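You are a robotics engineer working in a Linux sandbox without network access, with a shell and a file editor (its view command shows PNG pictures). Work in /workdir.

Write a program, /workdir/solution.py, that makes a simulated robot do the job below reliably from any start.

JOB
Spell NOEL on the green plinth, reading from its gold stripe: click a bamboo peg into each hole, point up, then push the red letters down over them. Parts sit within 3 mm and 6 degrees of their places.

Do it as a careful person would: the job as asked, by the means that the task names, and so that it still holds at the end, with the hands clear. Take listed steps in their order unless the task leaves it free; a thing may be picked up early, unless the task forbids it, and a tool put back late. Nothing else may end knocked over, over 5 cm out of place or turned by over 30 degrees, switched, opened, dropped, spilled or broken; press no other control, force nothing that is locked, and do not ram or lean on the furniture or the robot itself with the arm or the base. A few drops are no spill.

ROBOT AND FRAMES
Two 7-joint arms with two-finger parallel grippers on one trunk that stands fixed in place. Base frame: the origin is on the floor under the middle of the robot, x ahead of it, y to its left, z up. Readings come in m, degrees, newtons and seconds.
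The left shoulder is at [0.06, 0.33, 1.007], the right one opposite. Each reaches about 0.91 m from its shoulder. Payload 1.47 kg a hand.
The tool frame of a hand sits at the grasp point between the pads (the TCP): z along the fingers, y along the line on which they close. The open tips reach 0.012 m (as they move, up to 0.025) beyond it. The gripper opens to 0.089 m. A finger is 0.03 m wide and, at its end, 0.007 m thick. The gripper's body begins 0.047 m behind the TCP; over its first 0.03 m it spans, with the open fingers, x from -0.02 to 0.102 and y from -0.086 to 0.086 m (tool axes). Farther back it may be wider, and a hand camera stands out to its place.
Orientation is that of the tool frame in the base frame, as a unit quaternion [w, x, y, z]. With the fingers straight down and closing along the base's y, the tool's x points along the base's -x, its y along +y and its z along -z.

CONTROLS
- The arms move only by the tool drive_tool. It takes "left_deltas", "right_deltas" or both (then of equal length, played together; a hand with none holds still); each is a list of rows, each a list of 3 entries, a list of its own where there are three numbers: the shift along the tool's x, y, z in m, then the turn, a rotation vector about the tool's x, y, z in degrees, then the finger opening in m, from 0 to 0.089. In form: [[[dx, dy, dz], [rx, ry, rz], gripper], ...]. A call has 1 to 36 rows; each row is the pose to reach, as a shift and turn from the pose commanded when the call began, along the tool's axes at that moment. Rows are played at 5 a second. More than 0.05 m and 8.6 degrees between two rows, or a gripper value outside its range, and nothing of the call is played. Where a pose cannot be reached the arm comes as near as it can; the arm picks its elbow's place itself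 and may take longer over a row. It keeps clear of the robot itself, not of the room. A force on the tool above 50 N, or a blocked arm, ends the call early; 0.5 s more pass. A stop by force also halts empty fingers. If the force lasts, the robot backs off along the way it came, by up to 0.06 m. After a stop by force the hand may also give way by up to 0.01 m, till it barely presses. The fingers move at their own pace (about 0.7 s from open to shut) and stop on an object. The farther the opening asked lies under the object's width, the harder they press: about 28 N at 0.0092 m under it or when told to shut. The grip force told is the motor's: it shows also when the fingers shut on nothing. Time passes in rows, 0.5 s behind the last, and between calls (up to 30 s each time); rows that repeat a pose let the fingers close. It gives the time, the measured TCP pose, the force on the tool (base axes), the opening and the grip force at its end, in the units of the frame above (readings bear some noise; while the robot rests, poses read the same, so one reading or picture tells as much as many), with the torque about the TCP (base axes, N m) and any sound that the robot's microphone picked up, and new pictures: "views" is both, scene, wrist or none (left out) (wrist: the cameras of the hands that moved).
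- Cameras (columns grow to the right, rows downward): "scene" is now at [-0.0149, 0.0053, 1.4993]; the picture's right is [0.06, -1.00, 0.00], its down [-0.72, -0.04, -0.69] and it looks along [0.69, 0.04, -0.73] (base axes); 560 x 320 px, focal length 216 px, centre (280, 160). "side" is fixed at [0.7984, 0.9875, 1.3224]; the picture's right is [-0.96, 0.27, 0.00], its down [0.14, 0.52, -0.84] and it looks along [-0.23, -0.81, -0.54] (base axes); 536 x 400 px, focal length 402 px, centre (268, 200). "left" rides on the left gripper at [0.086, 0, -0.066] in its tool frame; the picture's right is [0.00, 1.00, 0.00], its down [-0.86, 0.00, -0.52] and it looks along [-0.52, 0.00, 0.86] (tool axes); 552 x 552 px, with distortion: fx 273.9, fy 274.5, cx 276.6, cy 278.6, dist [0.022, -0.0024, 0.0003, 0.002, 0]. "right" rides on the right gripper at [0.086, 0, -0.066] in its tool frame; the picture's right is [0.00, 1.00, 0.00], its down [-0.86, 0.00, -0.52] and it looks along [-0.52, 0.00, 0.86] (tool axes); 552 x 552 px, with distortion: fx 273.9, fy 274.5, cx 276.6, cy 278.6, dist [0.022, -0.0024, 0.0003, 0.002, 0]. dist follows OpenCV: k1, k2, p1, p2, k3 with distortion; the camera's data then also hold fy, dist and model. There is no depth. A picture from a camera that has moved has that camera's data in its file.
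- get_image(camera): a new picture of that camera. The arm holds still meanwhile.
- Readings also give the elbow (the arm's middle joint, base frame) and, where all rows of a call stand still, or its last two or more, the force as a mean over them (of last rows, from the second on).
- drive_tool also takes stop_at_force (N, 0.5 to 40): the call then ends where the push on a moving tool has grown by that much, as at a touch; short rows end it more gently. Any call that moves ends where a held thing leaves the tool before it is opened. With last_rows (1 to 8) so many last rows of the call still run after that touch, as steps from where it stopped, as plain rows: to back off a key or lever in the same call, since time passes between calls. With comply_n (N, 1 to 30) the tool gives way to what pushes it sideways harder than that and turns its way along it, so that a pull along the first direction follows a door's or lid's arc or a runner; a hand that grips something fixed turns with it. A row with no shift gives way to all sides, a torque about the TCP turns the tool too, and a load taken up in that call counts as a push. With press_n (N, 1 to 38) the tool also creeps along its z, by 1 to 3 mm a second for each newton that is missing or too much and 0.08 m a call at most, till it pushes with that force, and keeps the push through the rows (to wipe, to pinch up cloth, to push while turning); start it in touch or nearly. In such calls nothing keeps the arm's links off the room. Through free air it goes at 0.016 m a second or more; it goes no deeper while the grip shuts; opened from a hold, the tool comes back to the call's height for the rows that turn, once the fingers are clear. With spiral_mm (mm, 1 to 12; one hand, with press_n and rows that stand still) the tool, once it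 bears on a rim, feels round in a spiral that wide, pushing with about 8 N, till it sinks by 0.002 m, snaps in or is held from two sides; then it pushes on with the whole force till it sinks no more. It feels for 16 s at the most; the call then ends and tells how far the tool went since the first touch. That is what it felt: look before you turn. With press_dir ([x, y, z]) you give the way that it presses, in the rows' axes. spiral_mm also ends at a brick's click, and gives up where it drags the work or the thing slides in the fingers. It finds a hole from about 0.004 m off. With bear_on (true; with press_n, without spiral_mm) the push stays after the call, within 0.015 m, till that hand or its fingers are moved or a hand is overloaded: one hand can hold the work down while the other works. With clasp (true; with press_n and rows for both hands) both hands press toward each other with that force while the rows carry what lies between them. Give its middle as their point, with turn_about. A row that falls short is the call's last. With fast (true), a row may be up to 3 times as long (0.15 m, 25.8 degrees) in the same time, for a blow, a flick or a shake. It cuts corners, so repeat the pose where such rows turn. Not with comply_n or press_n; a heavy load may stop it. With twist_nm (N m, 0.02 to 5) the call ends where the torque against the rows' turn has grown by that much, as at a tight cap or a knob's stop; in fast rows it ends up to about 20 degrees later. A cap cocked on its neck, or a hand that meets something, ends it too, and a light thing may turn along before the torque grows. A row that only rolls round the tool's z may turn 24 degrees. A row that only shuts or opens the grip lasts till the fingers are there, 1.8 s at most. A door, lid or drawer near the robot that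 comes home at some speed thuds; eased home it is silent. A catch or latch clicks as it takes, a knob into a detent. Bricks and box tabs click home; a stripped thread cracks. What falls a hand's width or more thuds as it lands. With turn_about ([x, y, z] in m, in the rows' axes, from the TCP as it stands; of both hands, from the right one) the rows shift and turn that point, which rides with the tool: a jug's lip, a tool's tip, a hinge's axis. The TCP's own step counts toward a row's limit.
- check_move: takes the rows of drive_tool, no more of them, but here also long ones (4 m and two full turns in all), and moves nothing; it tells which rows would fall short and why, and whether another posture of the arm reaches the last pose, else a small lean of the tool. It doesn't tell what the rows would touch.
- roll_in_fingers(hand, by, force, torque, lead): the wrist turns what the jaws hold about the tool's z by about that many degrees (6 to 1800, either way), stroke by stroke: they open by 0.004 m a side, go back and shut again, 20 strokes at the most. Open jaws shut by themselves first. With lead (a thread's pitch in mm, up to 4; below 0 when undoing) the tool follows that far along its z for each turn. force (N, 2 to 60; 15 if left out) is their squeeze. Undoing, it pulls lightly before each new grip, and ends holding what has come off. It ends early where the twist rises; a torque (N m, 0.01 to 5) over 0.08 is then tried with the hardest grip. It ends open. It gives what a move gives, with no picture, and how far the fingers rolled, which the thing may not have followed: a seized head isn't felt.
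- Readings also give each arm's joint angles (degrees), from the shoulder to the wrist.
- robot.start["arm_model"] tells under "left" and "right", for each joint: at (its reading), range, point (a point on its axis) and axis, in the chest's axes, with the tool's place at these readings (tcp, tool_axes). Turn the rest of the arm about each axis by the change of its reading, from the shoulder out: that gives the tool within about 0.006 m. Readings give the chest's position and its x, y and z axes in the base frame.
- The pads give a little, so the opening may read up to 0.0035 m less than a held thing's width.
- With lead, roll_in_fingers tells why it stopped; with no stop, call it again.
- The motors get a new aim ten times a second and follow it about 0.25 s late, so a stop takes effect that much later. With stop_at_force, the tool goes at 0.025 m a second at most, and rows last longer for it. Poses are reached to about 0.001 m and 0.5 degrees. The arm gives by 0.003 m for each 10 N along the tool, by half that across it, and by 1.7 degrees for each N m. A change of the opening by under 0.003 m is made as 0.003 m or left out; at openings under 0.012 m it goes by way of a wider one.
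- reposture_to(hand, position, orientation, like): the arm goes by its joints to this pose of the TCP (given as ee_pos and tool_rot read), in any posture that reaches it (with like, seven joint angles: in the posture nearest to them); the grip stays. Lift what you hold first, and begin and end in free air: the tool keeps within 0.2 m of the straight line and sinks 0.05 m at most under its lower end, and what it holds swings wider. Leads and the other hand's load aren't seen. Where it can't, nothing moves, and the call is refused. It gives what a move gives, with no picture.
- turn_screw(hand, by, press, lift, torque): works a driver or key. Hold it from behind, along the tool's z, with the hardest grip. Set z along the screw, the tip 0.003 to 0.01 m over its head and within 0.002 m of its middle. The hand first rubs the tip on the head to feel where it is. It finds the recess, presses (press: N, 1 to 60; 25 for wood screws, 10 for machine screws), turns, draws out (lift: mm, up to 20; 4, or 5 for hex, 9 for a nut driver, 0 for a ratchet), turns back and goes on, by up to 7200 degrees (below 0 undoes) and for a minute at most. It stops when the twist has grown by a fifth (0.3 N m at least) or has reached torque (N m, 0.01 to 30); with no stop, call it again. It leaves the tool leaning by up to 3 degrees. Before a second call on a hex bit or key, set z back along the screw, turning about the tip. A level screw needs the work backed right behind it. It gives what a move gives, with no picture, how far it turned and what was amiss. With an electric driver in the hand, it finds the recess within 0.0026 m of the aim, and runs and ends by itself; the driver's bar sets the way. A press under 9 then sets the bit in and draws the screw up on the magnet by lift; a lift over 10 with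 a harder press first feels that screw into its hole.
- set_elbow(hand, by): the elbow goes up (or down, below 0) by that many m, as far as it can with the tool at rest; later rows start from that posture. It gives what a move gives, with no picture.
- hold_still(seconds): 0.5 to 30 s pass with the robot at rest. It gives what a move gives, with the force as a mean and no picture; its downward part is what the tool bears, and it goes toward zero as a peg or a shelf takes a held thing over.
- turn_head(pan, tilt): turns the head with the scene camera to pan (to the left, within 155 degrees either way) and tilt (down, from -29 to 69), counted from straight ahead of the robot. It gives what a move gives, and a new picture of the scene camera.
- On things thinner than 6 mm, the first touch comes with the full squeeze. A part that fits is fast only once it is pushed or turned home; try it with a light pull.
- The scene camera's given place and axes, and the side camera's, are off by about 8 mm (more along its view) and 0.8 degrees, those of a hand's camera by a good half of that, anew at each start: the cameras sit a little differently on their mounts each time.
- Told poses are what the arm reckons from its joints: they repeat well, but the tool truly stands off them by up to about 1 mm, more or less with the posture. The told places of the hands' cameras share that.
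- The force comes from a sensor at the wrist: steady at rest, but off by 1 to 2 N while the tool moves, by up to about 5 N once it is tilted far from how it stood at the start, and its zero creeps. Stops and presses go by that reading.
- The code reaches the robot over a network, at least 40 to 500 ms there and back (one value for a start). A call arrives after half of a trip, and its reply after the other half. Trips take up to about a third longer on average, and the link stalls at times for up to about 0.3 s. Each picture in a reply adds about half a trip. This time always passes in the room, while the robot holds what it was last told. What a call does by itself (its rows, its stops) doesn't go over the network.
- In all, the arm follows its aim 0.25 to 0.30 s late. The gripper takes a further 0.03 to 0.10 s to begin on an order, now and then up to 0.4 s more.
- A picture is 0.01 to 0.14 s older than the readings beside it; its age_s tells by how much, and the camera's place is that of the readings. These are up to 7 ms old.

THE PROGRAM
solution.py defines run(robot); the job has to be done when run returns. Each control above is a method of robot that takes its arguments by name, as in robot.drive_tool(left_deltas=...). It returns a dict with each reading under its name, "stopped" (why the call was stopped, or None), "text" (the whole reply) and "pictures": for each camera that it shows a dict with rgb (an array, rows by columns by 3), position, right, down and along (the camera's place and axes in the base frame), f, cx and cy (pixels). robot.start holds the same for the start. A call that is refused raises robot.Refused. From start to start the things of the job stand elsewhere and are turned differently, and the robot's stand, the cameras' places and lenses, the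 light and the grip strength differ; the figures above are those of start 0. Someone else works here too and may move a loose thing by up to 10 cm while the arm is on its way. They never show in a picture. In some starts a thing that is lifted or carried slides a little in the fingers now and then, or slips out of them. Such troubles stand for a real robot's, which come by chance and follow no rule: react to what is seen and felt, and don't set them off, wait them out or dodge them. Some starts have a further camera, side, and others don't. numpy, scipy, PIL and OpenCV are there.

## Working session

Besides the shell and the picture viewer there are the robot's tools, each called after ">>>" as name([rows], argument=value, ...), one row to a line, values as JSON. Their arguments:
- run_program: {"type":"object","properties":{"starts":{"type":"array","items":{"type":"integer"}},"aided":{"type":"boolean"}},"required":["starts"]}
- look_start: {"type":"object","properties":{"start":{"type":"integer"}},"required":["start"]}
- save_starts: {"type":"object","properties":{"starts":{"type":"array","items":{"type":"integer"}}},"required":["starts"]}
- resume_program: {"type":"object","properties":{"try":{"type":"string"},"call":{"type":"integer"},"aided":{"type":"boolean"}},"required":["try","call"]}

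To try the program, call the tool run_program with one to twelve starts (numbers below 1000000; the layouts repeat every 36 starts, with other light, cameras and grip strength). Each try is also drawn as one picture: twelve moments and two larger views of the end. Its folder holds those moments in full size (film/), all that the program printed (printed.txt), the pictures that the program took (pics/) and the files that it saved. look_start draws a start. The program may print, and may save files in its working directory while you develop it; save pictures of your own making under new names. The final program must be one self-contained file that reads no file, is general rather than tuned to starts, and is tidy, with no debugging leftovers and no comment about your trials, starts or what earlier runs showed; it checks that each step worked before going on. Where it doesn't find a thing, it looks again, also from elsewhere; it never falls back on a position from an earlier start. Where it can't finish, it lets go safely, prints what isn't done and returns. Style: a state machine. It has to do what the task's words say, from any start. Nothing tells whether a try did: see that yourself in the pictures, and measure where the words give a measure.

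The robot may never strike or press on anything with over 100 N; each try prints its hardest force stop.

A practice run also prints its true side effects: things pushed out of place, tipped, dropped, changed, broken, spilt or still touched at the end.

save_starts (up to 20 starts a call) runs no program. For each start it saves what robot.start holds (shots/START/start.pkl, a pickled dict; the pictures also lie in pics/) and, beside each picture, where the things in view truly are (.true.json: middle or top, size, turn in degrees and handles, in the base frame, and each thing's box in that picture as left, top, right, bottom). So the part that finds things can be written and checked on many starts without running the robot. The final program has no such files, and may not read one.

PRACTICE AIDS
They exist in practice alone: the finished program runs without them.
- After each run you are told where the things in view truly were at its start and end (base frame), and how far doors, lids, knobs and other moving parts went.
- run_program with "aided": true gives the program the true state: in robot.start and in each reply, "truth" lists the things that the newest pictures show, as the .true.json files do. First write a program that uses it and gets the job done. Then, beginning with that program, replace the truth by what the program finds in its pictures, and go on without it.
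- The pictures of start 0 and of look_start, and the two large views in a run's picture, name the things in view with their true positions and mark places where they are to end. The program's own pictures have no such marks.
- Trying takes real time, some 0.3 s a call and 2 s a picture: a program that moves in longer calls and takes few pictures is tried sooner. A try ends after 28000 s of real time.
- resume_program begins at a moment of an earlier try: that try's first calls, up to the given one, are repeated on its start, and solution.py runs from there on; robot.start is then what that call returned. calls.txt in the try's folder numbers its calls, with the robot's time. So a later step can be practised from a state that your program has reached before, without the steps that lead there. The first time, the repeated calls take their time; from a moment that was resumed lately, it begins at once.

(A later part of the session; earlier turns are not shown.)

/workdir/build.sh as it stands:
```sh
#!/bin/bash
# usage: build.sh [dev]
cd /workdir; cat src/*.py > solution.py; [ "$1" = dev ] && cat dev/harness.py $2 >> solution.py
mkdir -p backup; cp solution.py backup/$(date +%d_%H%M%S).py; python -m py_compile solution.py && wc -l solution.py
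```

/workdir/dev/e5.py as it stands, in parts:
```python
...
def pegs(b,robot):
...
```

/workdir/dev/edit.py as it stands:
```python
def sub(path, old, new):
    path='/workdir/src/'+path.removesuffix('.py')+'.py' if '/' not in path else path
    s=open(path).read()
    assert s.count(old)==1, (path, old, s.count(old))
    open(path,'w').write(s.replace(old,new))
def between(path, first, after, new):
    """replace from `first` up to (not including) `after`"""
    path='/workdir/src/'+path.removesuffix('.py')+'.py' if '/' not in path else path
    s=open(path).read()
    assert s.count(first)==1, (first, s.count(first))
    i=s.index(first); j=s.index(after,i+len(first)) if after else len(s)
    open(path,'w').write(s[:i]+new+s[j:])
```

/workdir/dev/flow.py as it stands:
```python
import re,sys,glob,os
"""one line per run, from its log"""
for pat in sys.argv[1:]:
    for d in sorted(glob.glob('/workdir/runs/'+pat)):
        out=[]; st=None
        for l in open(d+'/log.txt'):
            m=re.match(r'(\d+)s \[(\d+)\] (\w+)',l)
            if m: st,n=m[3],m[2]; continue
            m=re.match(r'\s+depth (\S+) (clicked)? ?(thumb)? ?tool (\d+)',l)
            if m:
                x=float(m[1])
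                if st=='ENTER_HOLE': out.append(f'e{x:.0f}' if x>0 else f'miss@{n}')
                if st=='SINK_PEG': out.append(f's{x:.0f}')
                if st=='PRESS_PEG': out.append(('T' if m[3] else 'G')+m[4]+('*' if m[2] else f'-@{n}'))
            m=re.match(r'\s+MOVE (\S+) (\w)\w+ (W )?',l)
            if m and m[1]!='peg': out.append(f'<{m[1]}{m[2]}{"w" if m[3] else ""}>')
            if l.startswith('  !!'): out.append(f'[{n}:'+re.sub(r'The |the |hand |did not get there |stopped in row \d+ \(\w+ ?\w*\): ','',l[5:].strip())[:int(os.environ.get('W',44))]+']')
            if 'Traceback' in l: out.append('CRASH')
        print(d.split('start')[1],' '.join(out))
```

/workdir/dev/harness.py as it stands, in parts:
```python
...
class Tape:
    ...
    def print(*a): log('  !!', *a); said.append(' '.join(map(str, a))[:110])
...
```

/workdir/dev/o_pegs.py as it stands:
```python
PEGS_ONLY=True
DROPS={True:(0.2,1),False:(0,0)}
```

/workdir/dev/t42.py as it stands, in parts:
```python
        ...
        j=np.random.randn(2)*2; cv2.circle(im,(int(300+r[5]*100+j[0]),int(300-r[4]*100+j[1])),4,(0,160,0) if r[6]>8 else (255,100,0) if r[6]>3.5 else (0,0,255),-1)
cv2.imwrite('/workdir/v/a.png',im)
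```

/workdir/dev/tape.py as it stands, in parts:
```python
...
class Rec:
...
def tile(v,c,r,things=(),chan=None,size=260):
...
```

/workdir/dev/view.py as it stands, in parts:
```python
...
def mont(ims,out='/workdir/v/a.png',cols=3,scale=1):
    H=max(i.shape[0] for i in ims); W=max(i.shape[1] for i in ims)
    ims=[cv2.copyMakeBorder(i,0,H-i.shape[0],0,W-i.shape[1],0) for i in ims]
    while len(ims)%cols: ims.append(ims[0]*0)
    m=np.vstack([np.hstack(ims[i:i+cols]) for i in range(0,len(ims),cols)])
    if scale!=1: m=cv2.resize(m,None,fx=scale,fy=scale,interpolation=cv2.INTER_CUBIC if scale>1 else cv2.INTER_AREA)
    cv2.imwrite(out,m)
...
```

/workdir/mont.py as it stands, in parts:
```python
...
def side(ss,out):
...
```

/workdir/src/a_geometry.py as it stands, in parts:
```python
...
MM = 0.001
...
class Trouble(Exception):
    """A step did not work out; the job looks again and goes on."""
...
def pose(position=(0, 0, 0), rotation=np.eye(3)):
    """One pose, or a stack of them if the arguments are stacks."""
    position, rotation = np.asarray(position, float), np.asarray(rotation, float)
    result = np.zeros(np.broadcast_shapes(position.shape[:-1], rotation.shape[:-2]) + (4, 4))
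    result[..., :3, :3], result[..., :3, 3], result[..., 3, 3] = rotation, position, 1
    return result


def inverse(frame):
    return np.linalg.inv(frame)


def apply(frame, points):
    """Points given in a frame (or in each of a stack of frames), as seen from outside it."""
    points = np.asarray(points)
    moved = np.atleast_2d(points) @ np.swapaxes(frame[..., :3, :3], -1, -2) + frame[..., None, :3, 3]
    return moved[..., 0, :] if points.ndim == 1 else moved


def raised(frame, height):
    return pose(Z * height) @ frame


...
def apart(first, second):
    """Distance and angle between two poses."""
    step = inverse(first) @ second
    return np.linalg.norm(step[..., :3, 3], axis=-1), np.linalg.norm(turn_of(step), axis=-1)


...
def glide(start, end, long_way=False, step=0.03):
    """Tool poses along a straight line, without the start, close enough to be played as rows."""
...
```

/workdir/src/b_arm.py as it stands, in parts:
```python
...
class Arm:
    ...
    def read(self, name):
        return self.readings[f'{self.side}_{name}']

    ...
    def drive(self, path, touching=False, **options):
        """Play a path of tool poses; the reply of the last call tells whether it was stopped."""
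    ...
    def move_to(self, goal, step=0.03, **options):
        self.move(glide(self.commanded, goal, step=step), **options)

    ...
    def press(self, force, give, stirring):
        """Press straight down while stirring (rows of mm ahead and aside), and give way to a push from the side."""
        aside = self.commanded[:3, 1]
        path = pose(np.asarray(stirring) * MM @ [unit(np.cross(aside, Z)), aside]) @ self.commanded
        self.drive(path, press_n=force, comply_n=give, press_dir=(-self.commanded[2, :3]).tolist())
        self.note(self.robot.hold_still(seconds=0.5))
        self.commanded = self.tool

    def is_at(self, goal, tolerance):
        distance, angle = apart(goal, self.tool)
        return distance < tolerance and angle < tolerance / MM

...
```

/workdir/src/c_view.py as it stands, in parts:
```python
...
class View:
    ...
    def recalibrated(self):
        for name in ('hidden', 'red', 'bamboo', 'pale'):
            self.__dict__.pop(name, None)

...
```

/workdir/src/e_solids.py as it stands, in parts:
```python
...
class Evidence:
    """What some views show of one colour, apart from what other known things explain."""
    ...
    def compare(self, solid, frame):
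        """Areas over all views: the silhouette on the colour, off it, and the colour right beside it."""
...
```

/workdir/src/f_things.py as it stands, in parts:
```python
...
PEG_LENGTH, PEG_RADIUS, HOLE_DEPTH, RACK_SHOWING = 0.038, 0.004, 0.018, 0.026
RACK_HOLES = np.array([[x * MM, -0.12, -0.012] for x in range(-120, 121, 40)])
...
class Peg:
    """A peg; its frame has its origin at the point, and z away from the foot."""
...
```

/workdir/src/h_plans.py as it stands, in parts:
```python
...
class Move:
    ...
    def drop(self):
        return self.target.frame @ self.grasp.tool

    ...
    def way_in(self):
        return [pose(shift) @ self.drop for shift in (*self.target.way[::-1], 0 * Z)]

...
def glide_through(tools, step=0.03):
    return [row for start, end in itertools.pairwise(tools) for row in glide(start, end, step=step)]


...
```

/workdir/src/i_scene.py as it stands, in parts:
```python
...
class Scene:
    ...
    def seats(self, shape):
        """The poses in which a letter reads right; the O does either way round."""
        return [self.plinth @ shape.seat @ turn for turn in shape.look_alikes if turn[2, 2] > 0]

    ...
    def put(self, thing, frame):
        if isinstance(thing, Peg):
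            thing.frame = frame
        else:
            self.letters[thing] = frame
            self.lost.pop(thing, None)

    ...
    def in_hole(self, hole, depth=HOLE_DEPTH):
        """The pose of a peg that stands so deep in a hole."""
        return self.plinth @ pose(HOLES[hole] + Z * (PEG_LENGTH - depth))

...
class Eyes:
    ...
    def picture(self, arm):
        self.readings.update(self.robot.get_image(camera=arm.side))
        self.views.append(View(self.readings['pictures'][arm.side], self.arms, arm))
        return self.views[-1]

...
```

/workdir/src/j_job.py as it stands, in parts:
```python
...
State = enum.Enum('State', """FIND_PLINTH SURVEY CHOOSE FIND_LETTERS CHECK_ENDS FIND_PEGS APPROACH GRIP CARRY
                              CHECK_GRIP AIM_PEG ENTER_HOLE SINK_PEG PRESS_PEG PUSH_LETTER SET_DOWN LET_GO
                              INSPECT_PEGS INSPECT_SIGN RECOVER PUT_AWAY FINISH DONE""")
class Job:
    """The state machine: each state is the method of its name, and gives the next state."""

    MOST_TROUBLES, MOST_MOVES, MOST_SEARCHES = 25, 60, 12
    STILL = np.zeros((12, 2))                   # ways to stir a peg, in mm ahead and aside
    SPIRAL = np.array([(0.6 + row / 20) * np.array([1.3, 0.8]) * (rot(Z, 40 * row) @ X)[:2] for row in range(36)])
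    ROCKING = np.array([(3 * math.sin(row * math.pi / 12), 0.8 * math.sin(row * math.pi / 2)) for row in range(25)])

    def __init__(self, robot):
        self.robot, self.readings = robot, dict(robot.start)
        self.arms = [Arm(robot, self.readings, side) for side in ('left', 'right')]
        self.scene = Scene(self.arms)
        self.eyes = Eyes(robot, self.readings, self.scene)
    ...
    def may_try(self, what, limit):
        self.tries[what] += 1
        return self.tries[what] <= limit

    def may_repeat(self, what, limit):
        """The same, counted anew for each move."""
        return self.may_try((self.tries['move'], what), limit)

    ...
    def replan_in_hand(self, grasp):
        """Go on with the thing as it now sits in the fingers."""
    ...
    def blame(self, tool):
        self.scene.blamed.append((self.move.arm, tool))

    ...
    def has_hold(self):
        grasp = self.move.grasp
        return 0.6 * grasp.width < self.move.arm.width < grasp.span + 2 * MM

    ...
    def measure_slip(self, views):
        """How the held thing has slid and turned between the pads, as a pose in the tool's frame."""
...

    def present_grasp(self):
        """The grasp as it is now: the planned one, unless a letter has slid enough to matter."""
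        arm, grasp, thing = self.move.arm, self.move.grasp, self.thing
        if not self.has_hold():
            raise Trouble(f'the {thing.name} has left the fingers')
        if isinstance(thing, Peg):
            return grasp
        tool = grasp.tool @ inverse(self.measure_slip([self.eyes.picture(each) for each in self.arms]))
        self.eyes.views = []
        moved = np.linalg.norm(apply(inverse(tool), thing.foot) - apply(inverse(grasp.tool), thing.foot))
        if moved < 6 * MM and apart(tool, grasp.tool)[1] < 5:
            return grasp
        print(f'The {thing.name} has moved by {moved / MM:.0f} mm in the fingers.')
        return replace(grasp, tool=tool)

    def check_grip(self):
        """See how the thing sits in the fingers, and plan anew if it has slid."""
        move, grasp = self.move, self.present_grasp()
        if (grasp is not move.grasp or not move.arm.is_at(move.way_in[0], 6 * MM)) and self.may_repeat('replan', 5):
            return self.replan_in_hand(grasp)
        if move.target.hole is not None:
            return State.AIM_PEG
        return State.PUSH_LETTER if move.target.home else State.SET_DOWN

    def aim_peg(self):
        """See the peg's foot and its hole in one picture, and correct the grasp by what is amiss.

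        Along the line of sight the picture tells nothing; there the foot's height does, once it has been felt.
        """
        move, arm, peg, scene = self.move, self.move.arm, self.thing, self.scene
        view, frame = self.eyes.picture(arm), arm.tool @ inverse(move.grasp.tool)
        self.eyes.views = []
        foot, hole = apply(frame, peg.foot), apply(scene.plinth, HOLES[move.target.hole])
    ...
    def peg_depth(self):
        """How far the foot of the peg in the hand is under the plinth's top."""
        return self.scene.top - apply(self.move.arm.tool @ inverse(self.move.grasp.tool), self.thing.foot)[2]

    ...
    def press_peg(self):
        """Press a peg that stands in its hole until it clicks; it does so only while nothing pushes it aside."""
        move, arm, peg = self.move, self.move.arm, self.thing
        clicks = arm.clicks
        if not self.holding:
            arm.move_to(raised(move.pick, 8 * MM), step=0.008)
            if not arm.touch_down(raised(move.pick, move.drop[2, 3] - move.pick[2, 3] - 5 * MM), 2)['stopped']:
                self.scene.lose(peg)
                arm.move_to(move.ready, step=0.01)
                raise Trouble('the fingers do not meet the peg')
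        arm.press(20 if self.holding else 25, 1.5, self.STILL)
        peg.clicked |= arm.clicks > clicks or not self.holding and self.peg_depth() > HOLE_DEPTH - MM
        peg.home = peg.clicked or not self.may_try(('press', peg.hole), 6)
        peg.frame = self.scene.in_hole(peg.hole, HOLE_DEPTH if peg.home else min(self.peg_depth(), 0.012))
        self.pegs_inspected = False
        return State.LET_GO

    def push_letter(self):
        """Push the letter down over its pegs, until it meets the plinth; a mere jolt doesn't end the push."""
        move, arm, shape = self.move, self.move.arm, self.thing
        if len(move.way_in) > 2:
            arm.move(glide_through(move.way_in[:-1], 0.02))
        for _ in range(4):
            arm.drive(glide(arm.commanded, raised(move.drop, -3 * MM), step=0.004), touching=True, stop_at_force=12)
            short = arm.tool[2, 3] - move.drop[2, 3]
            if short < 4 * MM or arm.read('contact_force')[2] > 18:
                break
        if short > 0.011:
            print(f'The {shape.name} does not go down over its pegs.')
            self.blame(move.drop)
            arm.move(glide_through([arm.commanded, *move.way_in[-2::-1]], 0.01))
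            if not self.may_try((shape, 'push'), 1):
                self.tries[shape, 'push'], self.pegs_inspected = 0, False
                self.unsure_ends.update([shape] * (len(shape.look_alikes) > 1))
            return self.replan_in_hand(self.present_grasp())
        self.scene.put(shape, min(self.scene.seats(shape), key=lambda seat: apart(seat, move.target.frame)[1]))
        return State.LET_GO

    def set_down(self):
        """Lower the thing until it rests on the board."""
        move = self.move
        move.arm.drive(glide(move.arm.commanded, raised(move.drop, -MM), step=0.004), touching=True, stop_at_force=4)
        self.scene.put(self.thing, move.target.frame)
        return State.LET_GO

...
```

```bash
cd /workdir && python dev/flow.py '024_start31' '024_start34' '024_start21' '024_start5' '024_start12'; grep -B7 -A6 "peg is not where" runs/024_start31/log.txt runs/024_start34/log.txt | cut -d/ -f3 | cut -c9-190; sed -n 111,311p src/f_things.py
```

```text
31 e12 s12 T1* e13 s13 T1* e13 s13 T1* e12 s12 T1* [163:peg is not where it was.] e12 s12 T9* e12 s12 T9* e14 s14 T1* <Ol> <Er> <Ll> <Ll> <Nrw> <Nl> <Ll> <Lr> [396:NOEL stands on its pegs.]
34 e12 s12 T1* e11 s11 T9* e5 s12 T9* e12 s12 T10* e14 s14 T10* [184:peg is not where it was.] [197:peg is not where it was.] e6 s12 T9* <Nr> e6 s11 T10* <Ol> <Nl> [333:N does not go down over its pegs.] <Nl> [346:N does not go down over its pegs.] <Nl> <Nl> <Llw> <Llw> <Lr> <El> <El> <El> [479:NOEL stands on its pegs.]
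21 e13 s13 T18* e11 s11 T18* e11 s11 T17* e13 s13 s13 G31* e9 s9 s10 G43* e6 s12 e6 s11 s9 G16* <Er> T17* <Ol> <Ol> <Ol> <Nr> <Nl> <Llw> <Lr> [369:L does not go down over its pegs.] <Lr> <Er> <Er> <Er> [433:NOEL stands on its pegs.]
5 e12 s12 T1* e6 s12 T9* e13 s13 T9* e10 s10 T9* e13 s13 T18* e6 s12 T18* e12 s12 T10* <Ol> <Nrw> <Nl> <Nl> <Nl> [298:N has moved by 4 mm in fingers.] <Nl> <Ll> <Lr> <Lr> <Lr> <Erw> <El> [400:NOEL stands on its pegs.]
12 e9 s13 T1* e7 s13 T1* e6 s12 T1* e12 s12 T9* e6 s11 T9* e5 s12 T1* e6 s12 T1* <Ol> <Nl> <Ll> <Ll> <Ll> <Erw> <Erw> <Er> [389:NOEL stands on its pegs.]
278s [160] APPROACH
    measure peg misfit 0.43 err [0.7, 0.2, 1.0] tilt 0
    [163] check_move {'all short': 'row 28, 29, 30, 31, 32, 33, 34, 35, 36 (row 28: joint 7 at its end (1 is at the shoulder); short by 0.001 m and 72.0 degrees; another posture of t
280s [163] CHOOSE
    MOVE peg left 14
280s [163] APPROACH
    measure peg misfit 0.462 err [0.7, 0.2, 1.0] tilt 0
  !! The peg is not where it was.
282s [165] CHOOSE
282s [165] FIND_PEGS
308s [176] CHOOSE
308s [176] FIND_PEGS
    locate_end [3.8, 3.2, -2.2] 0.351
    locate_end [-0.9, -2.8, 3.4] 0.459

321s [181] APPROACH
    measure peg misfit 0.428 err [-1.1, -0.8, -0.1] tilt 0
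    [184] check_move {'all short': 'row 24, 25, 26, 27, 28, 29, 30, 31, 32, 33, 34, 35, 36 (row 24: the arm is stretched; short by 0.007 m and 268.0 degrees; another posture of the a
323s [184] CHOOSE
    MOVE peg right 42
323s [184] APPROACH
    measure peg misfit 0.454 err [-1.1, -0.8, -0.1] tilt 0
  !! The peg is not where it was.
325s [186] CHOOSE
325s [186] FIND_PEGS
350s [197] CHOOSE
350s [197] FIND_PEGS
350s [197] CHOOSE
    MOVE peg right 42
350s [197] APPROACH
    measure peg misfit 0.491 err [-1.1, -0.8, -0.1] tilt 0
  !! The peg is not where it was.
354s [200] CHOOSE
354s [200] FIND_PEGS
380s [211] CHOOSE
380s [211] FIND_PEGS
380s [211] CHOOSE
    MOVE peg right 42
        return kept


def find_letters(views, shapes, others, low, high, top):
    """Poses of those letters that the views show beyond doubt within a box, and doubtful ones.

    Letters are sought at rest on the table, the board or the plinth first, then in any pose.
    """
    sure, doubtful = {}, {}
    for tumbled in (False, True):
        known = [*others, *sure.items()]
        evidence = Evidence(views, 'red', known)
        space, fits = RedSpace(evidence, low, high), []
        for shape in shapes:
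            if shape not in sure:
                guesses = space.guesses(shape, shape.resting_turns, [top + TABLE, top + BOARD, top])
                fits += [(shape, evidence.refine(shape, frame, AT_REST), 1.0) for frame in guesses]
                if tumbled:
                    fits += [(shape, evidence.refine(shape, frame, ANYHOW, (9, 9, 7, 7, 5, 3, 2)), 0.98)
                             for frame in space.guesses(shape, shape.all_turns) + guesses[:6]]
        chosen, leads = {}, {}
        while fits:
            evidence = Evidence(views, 'red', [*known, *chosen.items()])
            gains = np.array([favour * evidence.gain(shape, frame) for shape, frame, favour in fits])
            if gains.max() < 1e-3:
                break
            shape, frame, _ = fits[gains.argmax()]
            rivals = [gain for gain, (other, rival, _) in zip(gains, fits) if apart(frame, rival)[0] < 0.05
                      and not (other is shape and shape.alike(frame, rival, 0.012, 20))]
            chosen[shape], leads[shape] = frame, 1 - max(rivals, default=0) / gains.max()
            fits = [fit for fit, gain in zip(fits, gains) if fit[0] is not shape and gain > 1e-3]
        doubtful = {}
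        for shape, frame in chosen.items():
            evidence = Evidence(views, 'red', [*known, *(pair for pair in chosen.items() if pair[0] is not shape)])
            clear = evidence.fits(shape, frame, 0.06 if tumbled else 0.025) and leads[shape] > 0.025
            (sure if clear else doubtful)[shape] = frame
        if len(sure) == len(shapes):
            break
    return sure, doubtful


def hole_contrast(view, shape, frame, others):
    """How plainly the lower end of a letter at this pose shows holes; None if it isn't seen well."""
    sight = view.camera[:3, 3] - apply(frame, -Z * LETTER_SIZE[2] / 2)
    if -unit(sight) @ frame[:3, 2] < 0.5 or np.linalg.norm(sight) > 0.33:
        return None
    screen = silhouette(view, [pair for pair in others if view.depths(pair[1][:3, 3]) < view.depths(frame[:3, 3])])
    colour = cv2.GaussianBlur(view.rgb[..., 0] - view.rgb[..., 1], (0, 0), 0.7)
    patch, dips = level_grid(np.arange(-8, 9), np.arange(-10, 11), -52) * MM, []
    for hole in shape.holes:
        points = apply(frame, patch + X * (HOLES[hole, 0] - shape.seat[0, 3]))
        if view.sees(points).all() and (view.sample(view.red, points) > 0).mean() > 0.6 \
                and not view.sample(screen, points).any():
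            shades = view.sample(colour, points)
            dips.append((1 - shades / ndimage.grey_closing(shades, 13).clip(5))[4:-4, 5:-5].max())
    return np.mean(dips) if dips else None


# ---------------------------------------------------------------------------- the pegs

PEG_LENGTH, PEG_RADIUS, HOLE_DEPTH, RACK_SHOWING = 0.038, 0.004, 0.018, 0.026
RACK_HOLES = np.array([[x * MM, -0.12, -0.012] for x in range(-120, 121, 40)])
PEG_TURNS = [pose(rotation=rot(Z, heading)) for heading in range(0, 360, 15)]
POINT = ((0, 0.7 * MM), (5.5 * MM, PEG_RADIUS))        # the radii of a peg's ends, going inward
FOOT = ((0, 3.3 * MM), (MM, PEG_RADIUS))


class Peg:
    """A peg; its frame has its origin at the point, and z away from the foot."""

    name, grain, least_area, foot = 'peg', 0.6 * MM, 4e-5, -Z * PEG_LENGTH

    def __init__(self, frame, rim=None, hole=None):
        self.frame, self.hole, self.clicked = frame, hole, False
        self.home = False                       # whether it is pressed in as far as it goes
        self.rim = rim                          # the level of the rack or plinth that it stands in
        self.ends_sure = rim is not None        # whether its point can't have been taken for its foot

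    @property
    def tolerance(self):
        return 0.8 if self.clicked else 0.45

    @property
    def showing(self):
        return PEG_LENGTH if self.rim is None else np.clip(self.frame[2, 3] - self.rim, 0.01, PEG_LENGTH)

    @property
    def pieces(self):
        ring = np.array([rot(Z, angle) @ X for angle in range(0, 360, 36)])
        return [np.vstack([ring * radius - Z * depth for depth, radius in (*POINT, (self.showing, PEG_RADIUS))])]

    @property
    def surface(self):
        return skin(block((-3, 3), (-3, 3), (-self.showing / MM, 0)), 0.002)

    sparse = surface

    @property
    def standing(self):
        return slant_of(self.frame[:3, 2]) < 25


PATTERN_STEP = 0.2 * MM
ALONG, ACROSS = np.mgrid[-30:31, -32:33] * PATTERN_STEP


def best_match(view, image, origin, axes, pattern, reach):
    """Slide a pattern over a plane through an origin: the point where it fits best, and how well."""
    middle = np.array(pattern.shape) // 2
    rows, columns = middle + np.rint(np.array(reach) / PATTERN_STEP).astype(int)
    grid = origin + PATTERN_STEP * np.moveaxis(np.mgrid[-rows:rows + 1, -columns:columns + 1], 0, 2) @ axes
    scores = cv2.matchTemplate(view.sample(image, grid), cv2.GaussianBlur(np.float32(pattern), (0, 0), 2),
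                               cv2.TM_CCOEFF_NORMED)
    return grid[tuple(middle + np.unravel_index(scores.argmax(), scores.shape))], scores.max()


def locate_hole(view, near):
    """The middle of an open hole of the plinth, and how well it shows."""
    green = view.rgb[..., 1]
    usual = np.median(view.sample(green, near + level_grid(*[np.arange(-12, 13) * MM] * 2, 0.0)))
    return best_match(view, np.minimum(green, 0.8 * usual), near, np.array([X, Y]),
                      np.hypot(ALONG, ACROSS) > 4.4 * MM, (0.008, 0.008))


def locate_end(view, end, inward, outline, reach):
    """A peg's end of some outline, sought across the line of sight, and how well it shows."""
    sight = unit(end - view.camera[:3, 3])
    across = unit(np.cross(sight, inward))
    along = np.cross(sight, across)
    depths = np.arange(0, 0.02, PATTERN_STEP)
    radii = np.hypot((ALONG[..., None] - depths * (along @ inward)) / max(abs(sight @ inward), 0.1), ACROSS[..., None])
    image = np.clip(view.yellow - view.carrier.board_yellow, 0.03, 0.2)
    return best_match(view, image, end, np.array([along, across]),
                      (radii < np.interp(depths, *zip(*outline))).any(-1), (reach, 3 * MM))


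def lying_turns(axis):
    """The two orientations of a lying peg in which its y is level."""
    level = unit(np.cross(Z, axis))
    return np.c_[np.cross(level, axis), level, axis] @ np.array([np.eye(3), rot(Z, 180)])


def peg_at(middle, axis):
    """The pose of a peg with this middle and this direction from its foot to its point."""
    return pose(middle + axis * PEG_LENGTH / 2, np.eye(3) if axis[2] > 0.999 else lying_turns(axis)[0])


def rests(frame, plinth):
    """Whether a peg at this pose bears on the table or the kit, without reaching into them."""
    line = apply(inverse(plinth) @ frame, np.linspace(0.1, 0.9, 9)[:, None] * Peg.foot)
    return 0 < (line[:, 2] - kit_levels(line)).min() < 2.2 * PEG_RADIUS


def yellow_lumps(evidence, plinth):
    """The middles and long axes of lumps on the table that look like bamboo from all sides."""
    grid = np.moveaxis(np.mgrid[-0.65:0.65:0.003, -0.25:0.3:0.003, TABLE + 0.003:0.04:0.003], 0, 3).astype(np.float32)
    heights = grid[..., 2] - kit_levels(grid[:, :, :1])
    free = np.flatnonzero((heights > 2 * MM) & (heights < PEG_LENGTH + 4 * MM))
    kept, votes = evidence.carve(apply(plinth, grid.reshape(-1, 3)[free]), 1)
    solid = np.zeros(grid.shape[:3], bool)
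    solid.ravel()[free[kept[votes >= 2]]] = True
    labels, _ = ndimage.label(solid)
    for label, window in enumerate(ndimage.find_objects(labels), 1):
        inside = labels[window] == label
        points = apply(plinth, grid[window][inside])
        if 15 < len(points) < 600 and heights[window][inside].min() < 0.009:
            yield points.mean(0), np.linalg.svd(points - points.mean(0), full_matrices=False)[2][0]


def find_pegs(views, known, plinth):
    """Pegs at rest that the views show beyond doubt, apart from the known ones; also places that are in doubt."""
    evidence = Evidence(views, 'bamboo', [(peg, peg.frame) for peg in known])
    found, doubtful = [], []
    for middle, axis in yellow_lumps(evidence, plinth):
        ground = middle * [1, 1, 0] + Z * (plinth[2, 3] + kit_levels(apply(inverse(plinth), middle)))
        peg, level = Peg(None), unit(axis * [1, 1, 0])
        fits = [(evidence.best(peg, [peg_at(place, axis)], hold), favour) for place, axis, hold, favour in (
            (ground + Z * PEG_RADIUS, level, AT_REST, 1.0), (ground + Z * PEG_LENGTH / 2, Z, AT_REST, 1.0),
            (middle, axis * np.sign(axis[2]), ANYHOW, 0.93))]
        peg.frame = max(fits, key=lambda fit: fit[1] * evidence.gain(peg, fit[0]) * rests(fit[0], plinth))[0]
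        lead = 1 if peg.standing else sum(point_lead(view, peg) for view in views)
        if lead < 0:
            peg.frame = evidence.refine(peg, peg_at(apply(peg.frame, peg.foot / 2), -peg.frame[:3, 2]), AT_REST)
        misfit = evidence.misfit(peg, peg.frame)
        if misfit is not None and misfit < 0.4 and rests(peg.frame, plinth):
            (found if misfit < 0.08 and abs(lead) > 0.04 else doubtful).append((misfit, peg))
    found, doubtful = (sorted(pairs, key=lambda pair: pair[0]) for pairs in (found, doubtful))
    return [peg for _, peg in found], [apply(peg.frame, peg.foot / 2) for _, peg in doubtful]


def point_lead(view, peg):
    """How much better a peg's ends fit as they are than changed round, if a view shows them near and from the side."""
    ends, axis = apply(peg.frame, [0 * Z, peg.foot]), peg.frame[:3, 2]
    sight = ends.mean(0) - view.camera[:3, 3]
    if np.linalg.norm(sight) > 0.25 or abs(unit(sight) @ axis) > 0.75 or not view.sees(ends).all():
        return 0.0
    scores = np.array([[locate_end(view, end, inward, outline, 5 * MM)[1] for outline in (POINT, FOOT)]
                       for end, inward in zip(ends, (-axis, axis))])
    return ((scores.max(1) > 0.8) * (scores @ [1, -1])) @ [1, -1]
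```

```bash
cd /workdir && cat src/c_view.py; grep -h "measure peg" runs/02[2-4]*/log.txt | awk '{print $4}' | sort -n | awk '{a[NR]=$1} END{for(i=0;i<=20;i++) printf "%s ", a[int(1+(NR-1)*i/20)]; print NR}'; cd dev; cat > t48.py <<'EOF'
from tape import *
tiles=[]
for tag,ns in(('024_start31',(162,165)),('024_start34',(183,186,200))):
    R=Rec(tag,max(ns)+1)
    for n in ns:
        v=R.V[n] if n in R.V else R.V[max(k for k in R.V if k<=n)]
        v.recalibrated()
        tool=v.tools[R.arms.index(v.carrier)]
        slots=apply(R.P,RACK_HOLES); s=slots[np.argmin(np.linalg.norm(slots-apply(tool,[0,0,.04]),axis=1))]
        peg=Peg(pose(s+Z*RACK_SHOWING),s[2]); print(tag,v.n,Evidence([v],'bamboo').compare(peg,peg.frame)*1e6,v.carrier.board_yellow)
        tiles+= [tile(v,s+Z*.013,.04,[(peg,peg.frame,(255,0,0))]),tile(v,s+Z*.013,.04,[(peg,peg.frame,(255,0,0))],'bamboo')]
mont(tiles,'/workdir/v/a.png',4)
EOF
python t48.py
```

```text
# ---------------------------------------------------------------------------- pictures

class View:
    """An undistorted picture with its camera, and what the robot hides of it."""

    def __init__(self, picture, arms, carrier=None):
        self.carrier = carrier
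        self.told = pose(picture['position'], Rotation.from_matrix(
            np.array([picture['right'], picture['down'], picture['along']]).T).as_matrix())
        self.focal = np.array([picture['f'], picture.get('fy', picture['f'])])
        self.centre = np.array([picture['cx'], picture['cy']]) - 0.5
        rgb = np.ascontiguousarray(picture['rgb'])
        if 'dist' in picture:
            matrix = np.vstack([np.c_[np.diag(self.focal), self.centre], Z])
            maps = cv2.initUndistortRectifyMap(matrix, np.array(picture['dist']), None, matrix,
                                               rgb.shape[1::-1], cv2.CV_32FC1)
            rgb = cv2.remap(rgb, *maps, cv2.INTER_CUBIC, borderMode=cv2.BORDER_REPLICATE)
        self.rgb = cv2.GaussianBlur(rgb.astype(np.float32), (0, 0), 0.7)
        self.shape = rgb.shape[:2]
        self.arms = [(arm is carrier, arm.tool, arm.width, arm.links) for arm in arms]

    @property
    def camera(self):
        return self.told @ self.carrier.mount_error if self.carrier else self.told

    def project(self, points, camera=None):
        """Pixels of points; those behind the camera land far outside the picture."""
        camera = self.camera if camera is None else camera
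        seen = (points - camera[:3, 3]) @ camera[:3, :3]
        pixels = seen[..., :2] / np.maximum(seen[..., 2:], 1e-3) * self.focal + self.centre
        return np.where(seen[..., 2:] > 1e-3, np.clip(pixels, -5000, 5000), -5000)

    def scale_at(self, points):
        """Pixels per metre at these points."""
        return self.focal[0] / np.maximum(self.depths(points), 0.02)

    def on_level(self, pixels, height):
        """Where the rays of pixels meet a level plane."""
        camera = self.camera
        rays = np.c_[(pixels - self.centre) / self.focal, np.ones(len(pixels))] @ camera[:3, :3].T
        return camera[:3, 3] + rays * ((height - camera[2, 3]) / np.minimum(rays[:, 2:], -1e-3))

    def sample(self, image, points, outside=0.0):
        """Values of an image of this view's size at the pixels of points."""
        return sample(np.asarray(image, np.float32), self.project(points), outside)

    def sees(self, points):
        return self.sample(self.hidden, points, outside=1) < 0.5

    def cover(self, blocks):
        """Mask of what convex solids, each given by its corners, cover of the picture."""
        mask = np.zeros(self.shape, np.uint8)
        for corners in blocks:
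            points = skin(corners, 0.04)
            points = points[self.depths(points) > 0.015]
            if len(points) > 2:
                cv2.fillConvexPoly(mask, cv2.convexHull(np.rint(self.project(points)).astype(np.int32)), 1)
        return mask

    def recalibrated(self):
        for name in ('hidden', 'red', 'bamboo', 'pale'):
            self.__dict__.pop(name, None)

    def depths(self, points):
        camera = self.camera
        return (points - camera[:3, 3]) @ camera[:3, 2]

    def hidden(self):
        mask = np.zeros(self.shape, np.uint8)
        for own, tool, width, links in self.arms:
            parts = finger_blocks(width) + ([] if own else HAND_BODY)
            mask |= cv2.dilate(self.cover([apply(tool, part) for part in parts]), disc(7 if own else 3))
            if own:
                mask[-70:] = 1
                continue
            for start, end in itertools.pairwise(links[:4]):
                for point in np.linspace(start, end, 12):
                    if self.scale_at(point) < self.focal[0] / 0.08:
                        cv2.circle(mask, np.rint(self.project(point)).astype(int).tolist(),
                                   int(0.075 * self.scale_at(point)), 1, -1)
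        return mask > 0

    def green(self):
        red, green, blue = np.moveaxis(self.rgb, 2, 0)
        return (green > 1.25 * red + 2) & (green > 1.05 * blue)

    def wood(self):
        red, green, blue = np.moveaxis(self.rgb, 2, 0)
        return (red > 1.03 * green) & (red < 1.8 * green) & (green > 1.14 * blue) & (red > 25)

    def yellow(self):
        """Yellowness, the same in light and shadow: white < table < board < bamboo < gold."""
        return np.log((self.rgb[..., :2].min(2).clip(0) + 4) / (self.rgb[..., 2].clip(0) + 4))

    def red(self):
        """From 1 on the letters' red to -1 on other colours, and 0 where the picture can't tell."""
        red, others = self.rgb[..., 0], self.rgb[..., 1:].max(2)
        redness = np.clip((red - 1.9 * others - 4) / (0.3 * red + 4), -1, 1)
        doubt = np.where(self.hidden, 0, np.where(grown(self.green, 1), 0.3, 1))
        return np.where(redness < 0, redness * doubt, redness).astype(np.float32)

    def bamboo(self):
        """The same for the colour of the pegs."""
        over_board = self.yellow - self.carrier.board_yellow
        gold = grown(cv2.blur(over_board, (3, 3)) > 0.42, 2)
        likeness = cv2.morphologyEx(np.clip((over_board - 0.085) / 0.035, -1, 1), cv2.MORPH_CLOSE, disc(2))
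        unsure = gold | (likeness < 0) & (self.hidden | grown(self.red > 0, 1))
        return np.where(unsure, 0, likeness).astype(np.float32)

    def pale(self):
        """The same for white, grey and black, which belong to neither the table nor the kit."""
        pale = (self.yellow < self.carrier.board_yellow - 0.2) & ~self.green
        return np.where(self.hidden | grown(self.red > 0, 1), 0, 2 * pale - 1).astype(np.float32)


def grown(mask, radius):
    return cv2.dilate(mask.astype(np.uint8), disc(radius)) > 0


def disc(radius):
    return cv2.getStructuringElement(cv2.MORPH_ELLIPSE, (2 * radius + 1,) * 2)


def sample(image, pixels, outside=0.0):
    """Interpolated values of a float32 image at an array of pixels of any shape."""
    flat = pixels.reshape(-1, 2).astype(np.float32)
    padded = np.pad(flat, ((0, -len(flat) % 256 if len(flat) else 256), (0, 0))).reshape(-1, 256, 2)
    values = cv2.remap(image, padded, None, cv2.INTER_LINEAR, borderValue=(outside,) * 3)
    return values.reshape(-1, *image.shape[2:])[:len(flat)].reshape(pixels.shape[:-1] + image.shape[2:])


def level_grid(xs, ys, height):
    return np.stack(np.broadcast_arrays(xs[:, None], ys[None], height), -1)


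0.0 0.0 0.0 0.0 0.0 0.0 None 0.002 0.004 0.009 0.016 0.021 0.035 0.049 0.064 0.095 0.123 0.178 0.226 0.351 1.001 477
024_start31 162 [144.86764383   0.          63.4562205 ] 0.26046818
024_start31 165 [146.71390838   0.          67.69323651] 0.26046818
024_start34 183 [122.93767234  39.01133455  30.29832192] 0.337484
024_start34 186 [119.98088169  40.57254867  32.37087642] 0.337484
024_start34 200 [117.07628012  41.52544234  36.29082505] 0.337484
```

View /workdir/v/a.png

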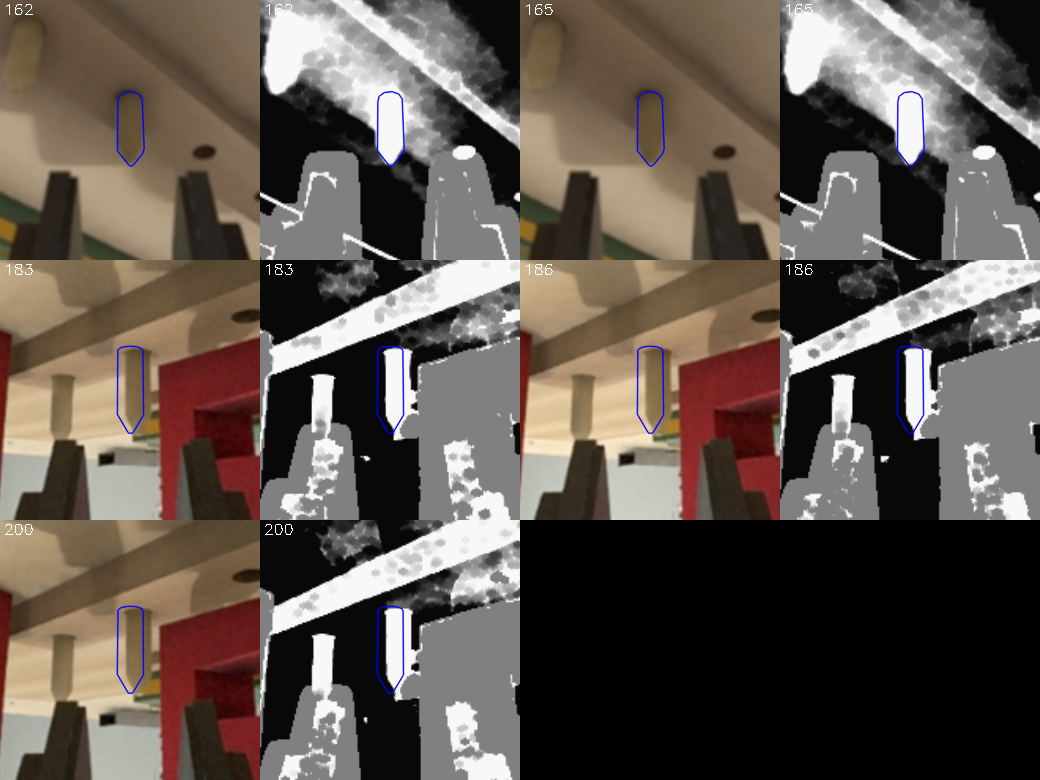

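```bash
cd /workdir/dev && cat > p.py <<'EOF'
from edit import *
sub('f_things.py',"return 0.8 if self.clicked else 0.45","return 0.45 if self.rim is None else 0.8")
between('j_job.py','    def present_grasp(self):','    def aim_peg(self):','''    def present_grasp(self):
        """The grasp as it is now.  A small slide of a letter, which the pictures overrate, only corrects the aim."""
        arm, grasp, thing = self.move.arm, self.move.grasp, self.thing
        if not self.has_hold():
            raise Trouble(f'the {thing.name} has left the fingers')
        if isinstance(thing, Peg):
            return grasp
        tool = grasp.tool @ inverse(self.measure_slip([self.eyes.picture(each) for each in self.arms]))
        self.eyes.views = []
        moved = apply(grasp.tool @ inverse(tool), thing.foot) - thing.foot
        if np.linalg.norm(moved) < 6 * MM and apart(tool, grasp.tool)[1] < 5:
            return replace(grasp, tool=pose(moved * [-0.6, -0.6, 0]) @ grasp.tool)
        print(f'The {thing.name} has slid in the fingers.')
        return replace(grasp, tool=tool)

    def check_grip(self):
        """See how the thing sits in the fingers, and plan anew if it has slid."""
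        move, grasp = self.move, self.present_grasp()
        distance, angle = apart(grasp.tool, move.grasp.tool)
        if distance > 4 * MM or angle > 1 or not move.arm.is_at(move.way_in[0], 6 * MM):
            return self.replan_in_hand(grasp) if self.may_repeat('replan', 5) else State.PUT_AWAY
        move.grasp = grasp
        if move.target.hole is not None:
            return State.AIM_PEG
        return State.PUSH_LETTER if move.target.home else State.SET_DOWN

''')
sub('j_job.py','''        arm.press(20 if self.holding else 25, 1.5, self.STILL)
        peg.clicked |= arm.clicks > clicks or not self.holding and self.peg_depth() > HOLE_DEPTH - MM
        peg.home = peg.clicked or not self.may_try(('press', peg.hole), 6)
        peg.frame = self.scene.in_hole(peg.hole, HOLE_DEPTH if peg.home else min(self.peg_depth(), 0.012))
''','''        for give, stirring in ((1.5, self.STILL), (4, self.ROCKING)):
            if arm.clicks == clicks:
                arm.press(20 if self.holding else 25, give, stirring)
        depth = self.peg_depth()
        if not self.holding:
            arm.press(1, 1.5, self.STILL[:8])
        peg.clicked |= arm.clicks > clicks or not self.holding and depth > HOLE_DEPTH - MM
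        peg.home = peg.clicked or not self.may_try(('press', peg.hole), 6)
        peg.frame = self.scene.in_hole(peg.hole, HOLE_DEPTH if peg.home else min(depth, 0.012))
''')
between('j_job.py','    def push_letter(self):','    def set_down(self):','''    def push_down(self, drop):
        """Push a letter down to a pose of the tool, and tell how far it stays short; a mere jolt doesn't end it."""
        arm = self.move.arm
        arm.move_to(raised(drop, 0.026))
        goal = pose((arm.commanded - arm.tool)[:3, 3] * [1, 1, 0]) @ raised(drop, -3 * MM)
        for push in range(4):
            arm.drive(glide(arm.commanded, goal, step=0.004), touching=True, stop_at_force=12)
            short = arm.tool[2, 3] - drop[2, 3]
            if short < 4 * MM or push and short > self.ON_POINTS or arm.read('contact_force')[2] > 18:
                break
        return short

    def push_letter(self):
        """Push the letter down over its pegs; while their points miss its holes, try a little to each side."""
        move, arm, shape = self.move, self.move.arm, self.thing
        arm.move(glide_through([arm.commanded, *move.way_in[:-1]], 0.02))
        for aside in np.array([(0, 0), (0, 2), (0, -2), (3.5, 0), (-3.5, 0)]) * MM:
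            short = self.push_down(pose(self.scene.plinth[:3, :2] @ aside) @ move.drop)
            if short < self.ON_POINTS:
                break
        if short > 0.011:
            print(f'The {shape.name} does not go down over its pegs.')
            self.blame(move.drop)
            arm.move(glide_through([arm.commanded, *move.way_in[-2::-1]], 0.01))
            if not self.may_try((shape, 'push'), 1):
                self.tries[shape, 'push'], self.pegs_inspected = 0, False
                self.unsure_ends.update([shape] * (len(shape.look_alikes) > 1))
            return self.replan_in_hand(self.present_grasp())
        self.scene.put(shape, min(self.scene.seats(shape), key=lambda seat: apart(seat, move.target.frame)[1]))
        return State.LET_GO

''')
sub('j_job.py',"    STILL = np.zeros((12, 2)) ","    ON_POINTS = 0.017                           # a letter that stays so high rests on the pegs' points\n    STILL = np.zeros((12, 2)) ")
EOF
python p.py; cat edit.py; cat t23.py; cat lib.py
```

```text
def sub(path, old, new):
    path='/workdir/src/'+path.removesuffix('.py')+'.py' if '/' not in path else path
    s=open(path).read()
    assert s.count(old)==1, (path, old, s.count(old))
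    open(path,'w').write(s.replace(old,new))
def between(path, first, after, new):
    """replace from `first` up to (not including) `after`"""
    path='/workdir/src/'+path.removesuffix('.py')+'.py' if '/' not in path else path
    s=open(path).read()
    assert s.count(first)==1, (first, s.count(first))
    i=s.index(first); j=s.index(after,i+len(first)) if after else len(s)
    open(path,'w').write(s[:i]+new+s[j:])
from t8 import *
for s in eval(sys.argv[1]):
    sc=make(s); out=[]; t0=time.time()
    for i,p in enumerate(sc.pegs):
        c,m=sc.plan_peg(p,[i])
        if m:
            p.frame,p.hole,p.rim=sc.in_hole(i,.014),i,.776; do(sc,m); c2,m2=sc.plan_peg(p,[i]); p.frame=sc.in_hole(i)
            out.append(f"{m.arm.side[0]}{slant_of(-m.drop[:3,2]):.0f}{'' if m.drop[2,0]<1e-3 and m.grasp.cost<1 else 'HI'}{'' if m2 else '!'}")
        else: out.append('FAIL')
    print(s,'%.0fs'%(time.time()-t0),*out,flush=True)
import glob,sys,os,pickle,time
sys.path.insert(0,'/workdir'); sys.path.insert(0,'/workdir/dev')
for _f in sorted(glob.glob('/workdir/src/*.py')): exec(compile(open(_f).read(),_f,'exec'))
from view import mont
os.chdir('/workdir')
from dump import truth
def start(s): return pickle.load(open(f'/workdir/shots/{s}/start.pkl','rb'))
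def true_plinth(s):
    th,p=truth(s); return pose([p[3][0]+.12,p[3][1],.776],rot(Z,-90))
def load(tag):
    d=pickle.load(open(glob.glob(f'runs/{tag}*/shots.pkl')[0],'rb')); V=[]
    arms=None
    for s in d['shots']:
        if arms is None:
            rd=dict(s['rd']); arms={h:Arm(None,rd,h) for h in('left','right')}
            for h in arms: arms[h].mount_error=d['mounts'][h]
        rd.update(s['rd']); v=View(s['pic'],list(arms.values()),arms.get(s['cam'])); v.tag=s['tag']; V.append(v)
    return d,V
SETS=['012_start0']+['013_start%d'%s for s in(46,49,57,58,61,68)]
def crop(v,c,r=.08,size=220,gamma=.7):
    p=v.project(np.array(c)); k=size/2/(r*v.scale_at(np.array(c)))
    M=np.array([[k,0,size/2-k*p[0]],[0,k,size/2-k*p[1]]])
    im=cv2.warpAffine(v.rgb,M,(size,size),flags=cv2.INTER_CUBIC); return (255*(im.clip(0,255)/255)**gamma)[:,:,::-1].astype(np.uint8).copy(),M
```

```bash
cd /workdir && cat dev/t8.py; cat src/d_plinth.py; ./build.sh dev dev/o_pegs.py
```

```text
from lib import *
def make(s):
    rd=dict(start(s)); arms=[Arm(None,rd,h) for h in('left','right')]; sc=Scene(arms); sc.set_plinth(true_plinth(s)); th,_=truth(s)
    sc.clutter=Relief(0).plus([apply(sc.plinth,CL)])
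    for k in LETTERS:
        t=th['tall letter '+k.name.lower()]; z=t['centre'][2]
        rest=np.eye(3) if z>.8 else (rot(Y,90*FL) if z>.77 else rot(X,90*FL))
        sc.put(k,pose(t['centre'],rot(Z,t['yaw'])@rest))
    sc.pegs=[Peg(sc.plinth@pose(h+Z*.026),.764) for h in RACK_HOLES]
    return sc
CL=np.load('dev/cl.npy'); FL=1
def desc(m): 
    f=lambda T:'%d/%d'%(slant_of(-T[:3,2]),m.arm.model.roll(T))
    return f"{m.arm.side[0]}{'' if m.grasp.seats else 'W'}:{f(m.pick)}>{f(m.drop)}"
def do(sc,m):
    m.arm.commanded=m.path[-1]; m.arm.readings[m.arm.side+'_joint angles']=np.degrees(m.trail[-1]).tolist()
if __name__=='__main__':
  FL=int(sys.argv[2]) if len(sys.argv)>2 else 1
  for s in eval(sys.argv[1]):
    sc=make(s); out=[]; t0=time.time()
    if FL==1:
      for i,p in enumerate(sc.pegs):
        c,m=sc.plan_peg(p,[i])
        if m: p.frame,p.hole,p.rim=m.target.frame,i,.776; do(sc,m); out.append(f"{c:.1f}{desc(m) if c>3 else m.arm.side[0]}")
        else: out.append('FAIL')
      print(s,'pegs %.1fs'%(time.time()-t0),*out,end=' | ')
    for i,p in enumerate(sc.pegs): p.frame,p.rim=sc.plinth@pose(HOLES[i]+Z*.02),.776
    out=[]; t0=time.time()
    for n in range(12):
        todo=[k for k in LETTERS if k not in sc.seated]
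        if not todo: break
        pl=[(*sc.plan_letter(k,False),k) for k in todo]; c,m,k=min(pl,key=lambda p:p[0])
        if c>=4: pl=[(*sc.plan_letter(k,True),k) for k in todo]; c,m,k=min(pl,key=lambda p:p[0])
        if not m: out.append('FAIL '+''.join(k.name for k in todo)); break
        do(sc,m); out.append(f"{k.name}{c:.1f}"+(desc(m) if c>4 else '')+(f"^{slant_of(m.target.frame[:3,2]):.0f}" if m.target.home else '*'))
        if m.target.home: sc.seated.add(k); sc.put(k,sc.seats(k)[0])
        else: sc.put(k,m.target.frame)
    print(s,'%.1fs'%(time.time()-t0),*out,flush=True)
# ---------------------------------------------------------------------------- the plinth

BOARD, TABLE = -0.024, -0.036          # their levels, from the plinth's top
USUAL_TOP = 0.776                      # where the search for the plinth's top begins
HOLES = np.array([[x * MM, 0, 0] for x in (-148, -98, -41, 21, 53, 101, 142)])


def spot_plinth(views):
    """A rough pose of the plinth: a green bar of its size on a wooden ground."""
    cell = 0.005
    grid = level_grid(np.arange(0.3, 1.1, cell), np.arange(-0.7, 0.7, cell), USUAL_TOP)
    green, wood = (np.max([view.sample(getattr(view, colour), grid) for view in views], 0)
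                   for colour in ('green', 'wood'))
    unseen = ~np.any([view.sees(grid) for view in views], 0)
    offsets = level_grid(*[np.arange(-45, 46) * cell] * 2, 0.0)
    best, found = 0.1, None
    for yaw in range(-180, 0, 6):
        along, across = np.abs(offsets @ rot(Z, yaw))[..., :2].transpose(2, 0, 1)
        bar = (along < 0.175) & (across < 0.026)
        ground = (along < 0.21) & (across < 0.075) & ~((along < 0.185) & (across < 0.04))
        score = (cv2.filter2D(np.maximum(green, 0.2 * unseen), -1, bar / bar.sum())
                 - cv2.filter2D(1.5 * green + 1 - np.maximum(wood, 0.7 * unseen), -1, ground / ground.sum()))
        if score.max() > best:
            best, found = score.max(), pose(grid.reshape(-1, 3)[score.argmax()], rot(Z, yaw))
    return found


def dark_spots(view):
    """Middles of the round dark spots on green, in pixels."""
    green = view.rgb[..., 1]
    ground = cv2.morphologyEx(green, cv2.MORPH_CLOSE, np.ones((31, 31), np.uint8))
    count, labels, boxes, middles = cv2.connectedComponentsWithStats((green < 0.6 * ground).astype(np.uint8))
    spots = []
    for label in range(1, count):
        left, top, width, height, area = boxes[label]
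        if area < 8 or max(width, height) > 30 or area < 0.5 * width * height or min(left, top) < 5:
            continue
        window = np.s_[top - 5:top + height + 5, left - 5:left + width + 5]
        spot = (labels[window] == label).astype(np.uint8)
        ring = cv2.dilate(spot, disc(4)) > cv2.dilate(spot, disc(2))
        if view.green[window][ring].mean() > 0.85 and not view.hidden[window][spot > 0].any():
            spots.append(middles[label])
    return np.array(spots).reshape(-1, 2)


def match_holes(view, near):
    """Lay the row of holes over a view's dark spots, with the gold stripe in front of it.

    Gives the numbers of the holes seen, their pixels and the plinth's pose, or None.
    """
    pixels = dark_spots(view)
    spots = view.on_level(pixels, near[2, 3])
    close = np.linalg.norm(spots - near[:3, 3], axis=1) < 0.3
    pixels, spots = pixels[close], spots[close]
    best, match = 3.0, None
    for a, b in itertools.permutations(spots, 2):
        for i, j in itertools.combinations(range(len(HOLES)), 2):
            stretch = np.linalg.norm(b - a) / (HOLES[j, 0] - HOLES[i, 0])
            if j - i < 2 or abs(stretch - 1) > 0.15:
                continue
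            middle = a - unit(b - a) * stretch * HOLES[i, 0]
            gaps = np.linalg.norm(middle + HOLES[:, None, :1] * stretch * unit(b - a) - spots, axis=2)
            hit = gaps.min(1) < 4 * MM
            score = (1 - gaps.min(1)[hit] / 0.01).sum() - 4 * abs(stretch - 1) \
                - 5 * np.linalg.norm(middle - near[:3, 3])
            if score > best:
                camera = view.camera[:3, 3]
                plinth = pose(camera + (middle - camera) / stretch, rot(Z, heading_of(b - a)))
                front, back = (view.sample(view.yellow, apply(plinth, HOLES + side * Y)) for side in (-0.025, 0.025))
                if (front - back).mean() > 0.1:
                    best, match = score, (np.flatnonzero(hit), pixels[gaps.argmin(1)[hit]], plinth)
    return match


def calibrate(sightings, plinth, arms):
    """Fit the plinth's pose and the mounts of the hand cameras to sightings of the holes.

    Each picture may also have been taken a little off the pose that its arm reckoned.
    """
    spread = np.r_[np.tile([0.004, 0.004, 0.008, 0.007, 0.007, 0.007], len(arms)),
                   np.tile([0.0005] * 3 + [0.001] * 3, len(sightings))]

    def unpack(values):
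        errors = [nudge(six) for six in values[4:].reshape(-1, 6)]
        return plinth @ nudge([*values[:3], 0, 0, values[3]]), dict(zip(arms, errors)), errors[len(arms):]

    def misses(values):
        frame, mounts, strays = unpack(values)
        gaps = [view.project(apply(frame, HOLES[numbers]), view.told @ mounts[view.carrier] @ stray) - pixels
                for (view, numbers, pixels), stray in zip(sightings, strays)]
        return np.r_[np.vstack(gaps).ravel() / 0.25, values[4:] / spread]

    fit = least_squares(misses, np.zeros(4 + len(spread)), x_scale=0.005)
    fit = least_squares(misses, fit.x, x_scale=0.005, loss='soft_l1', f_scale=3, max_nfev=8)
    frame, mounts, _ = unpack(fit.x)
    board = apply(frame, level_grid(np.arange(-0.3, 0.3, 0.01), np.array([-0.16, -0.08, -0.06]), BOARD))
    for arm in arms:
        arm.mount_error = mounts[arm]
        arm.board_yellow = np.median(np.concatenate(
            [view.sample(view.yellow, board)[view.sample(view.wood, board) > 0.9]
             for view, _, _ in sightings if view.carrier is arm]))
    for view, _, _ in sightings:
        view.recalibrated()
    return frame, 0.25 * np.median(np.abs(fit.fun[:-len(spread)]))


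2473 solution.py
```

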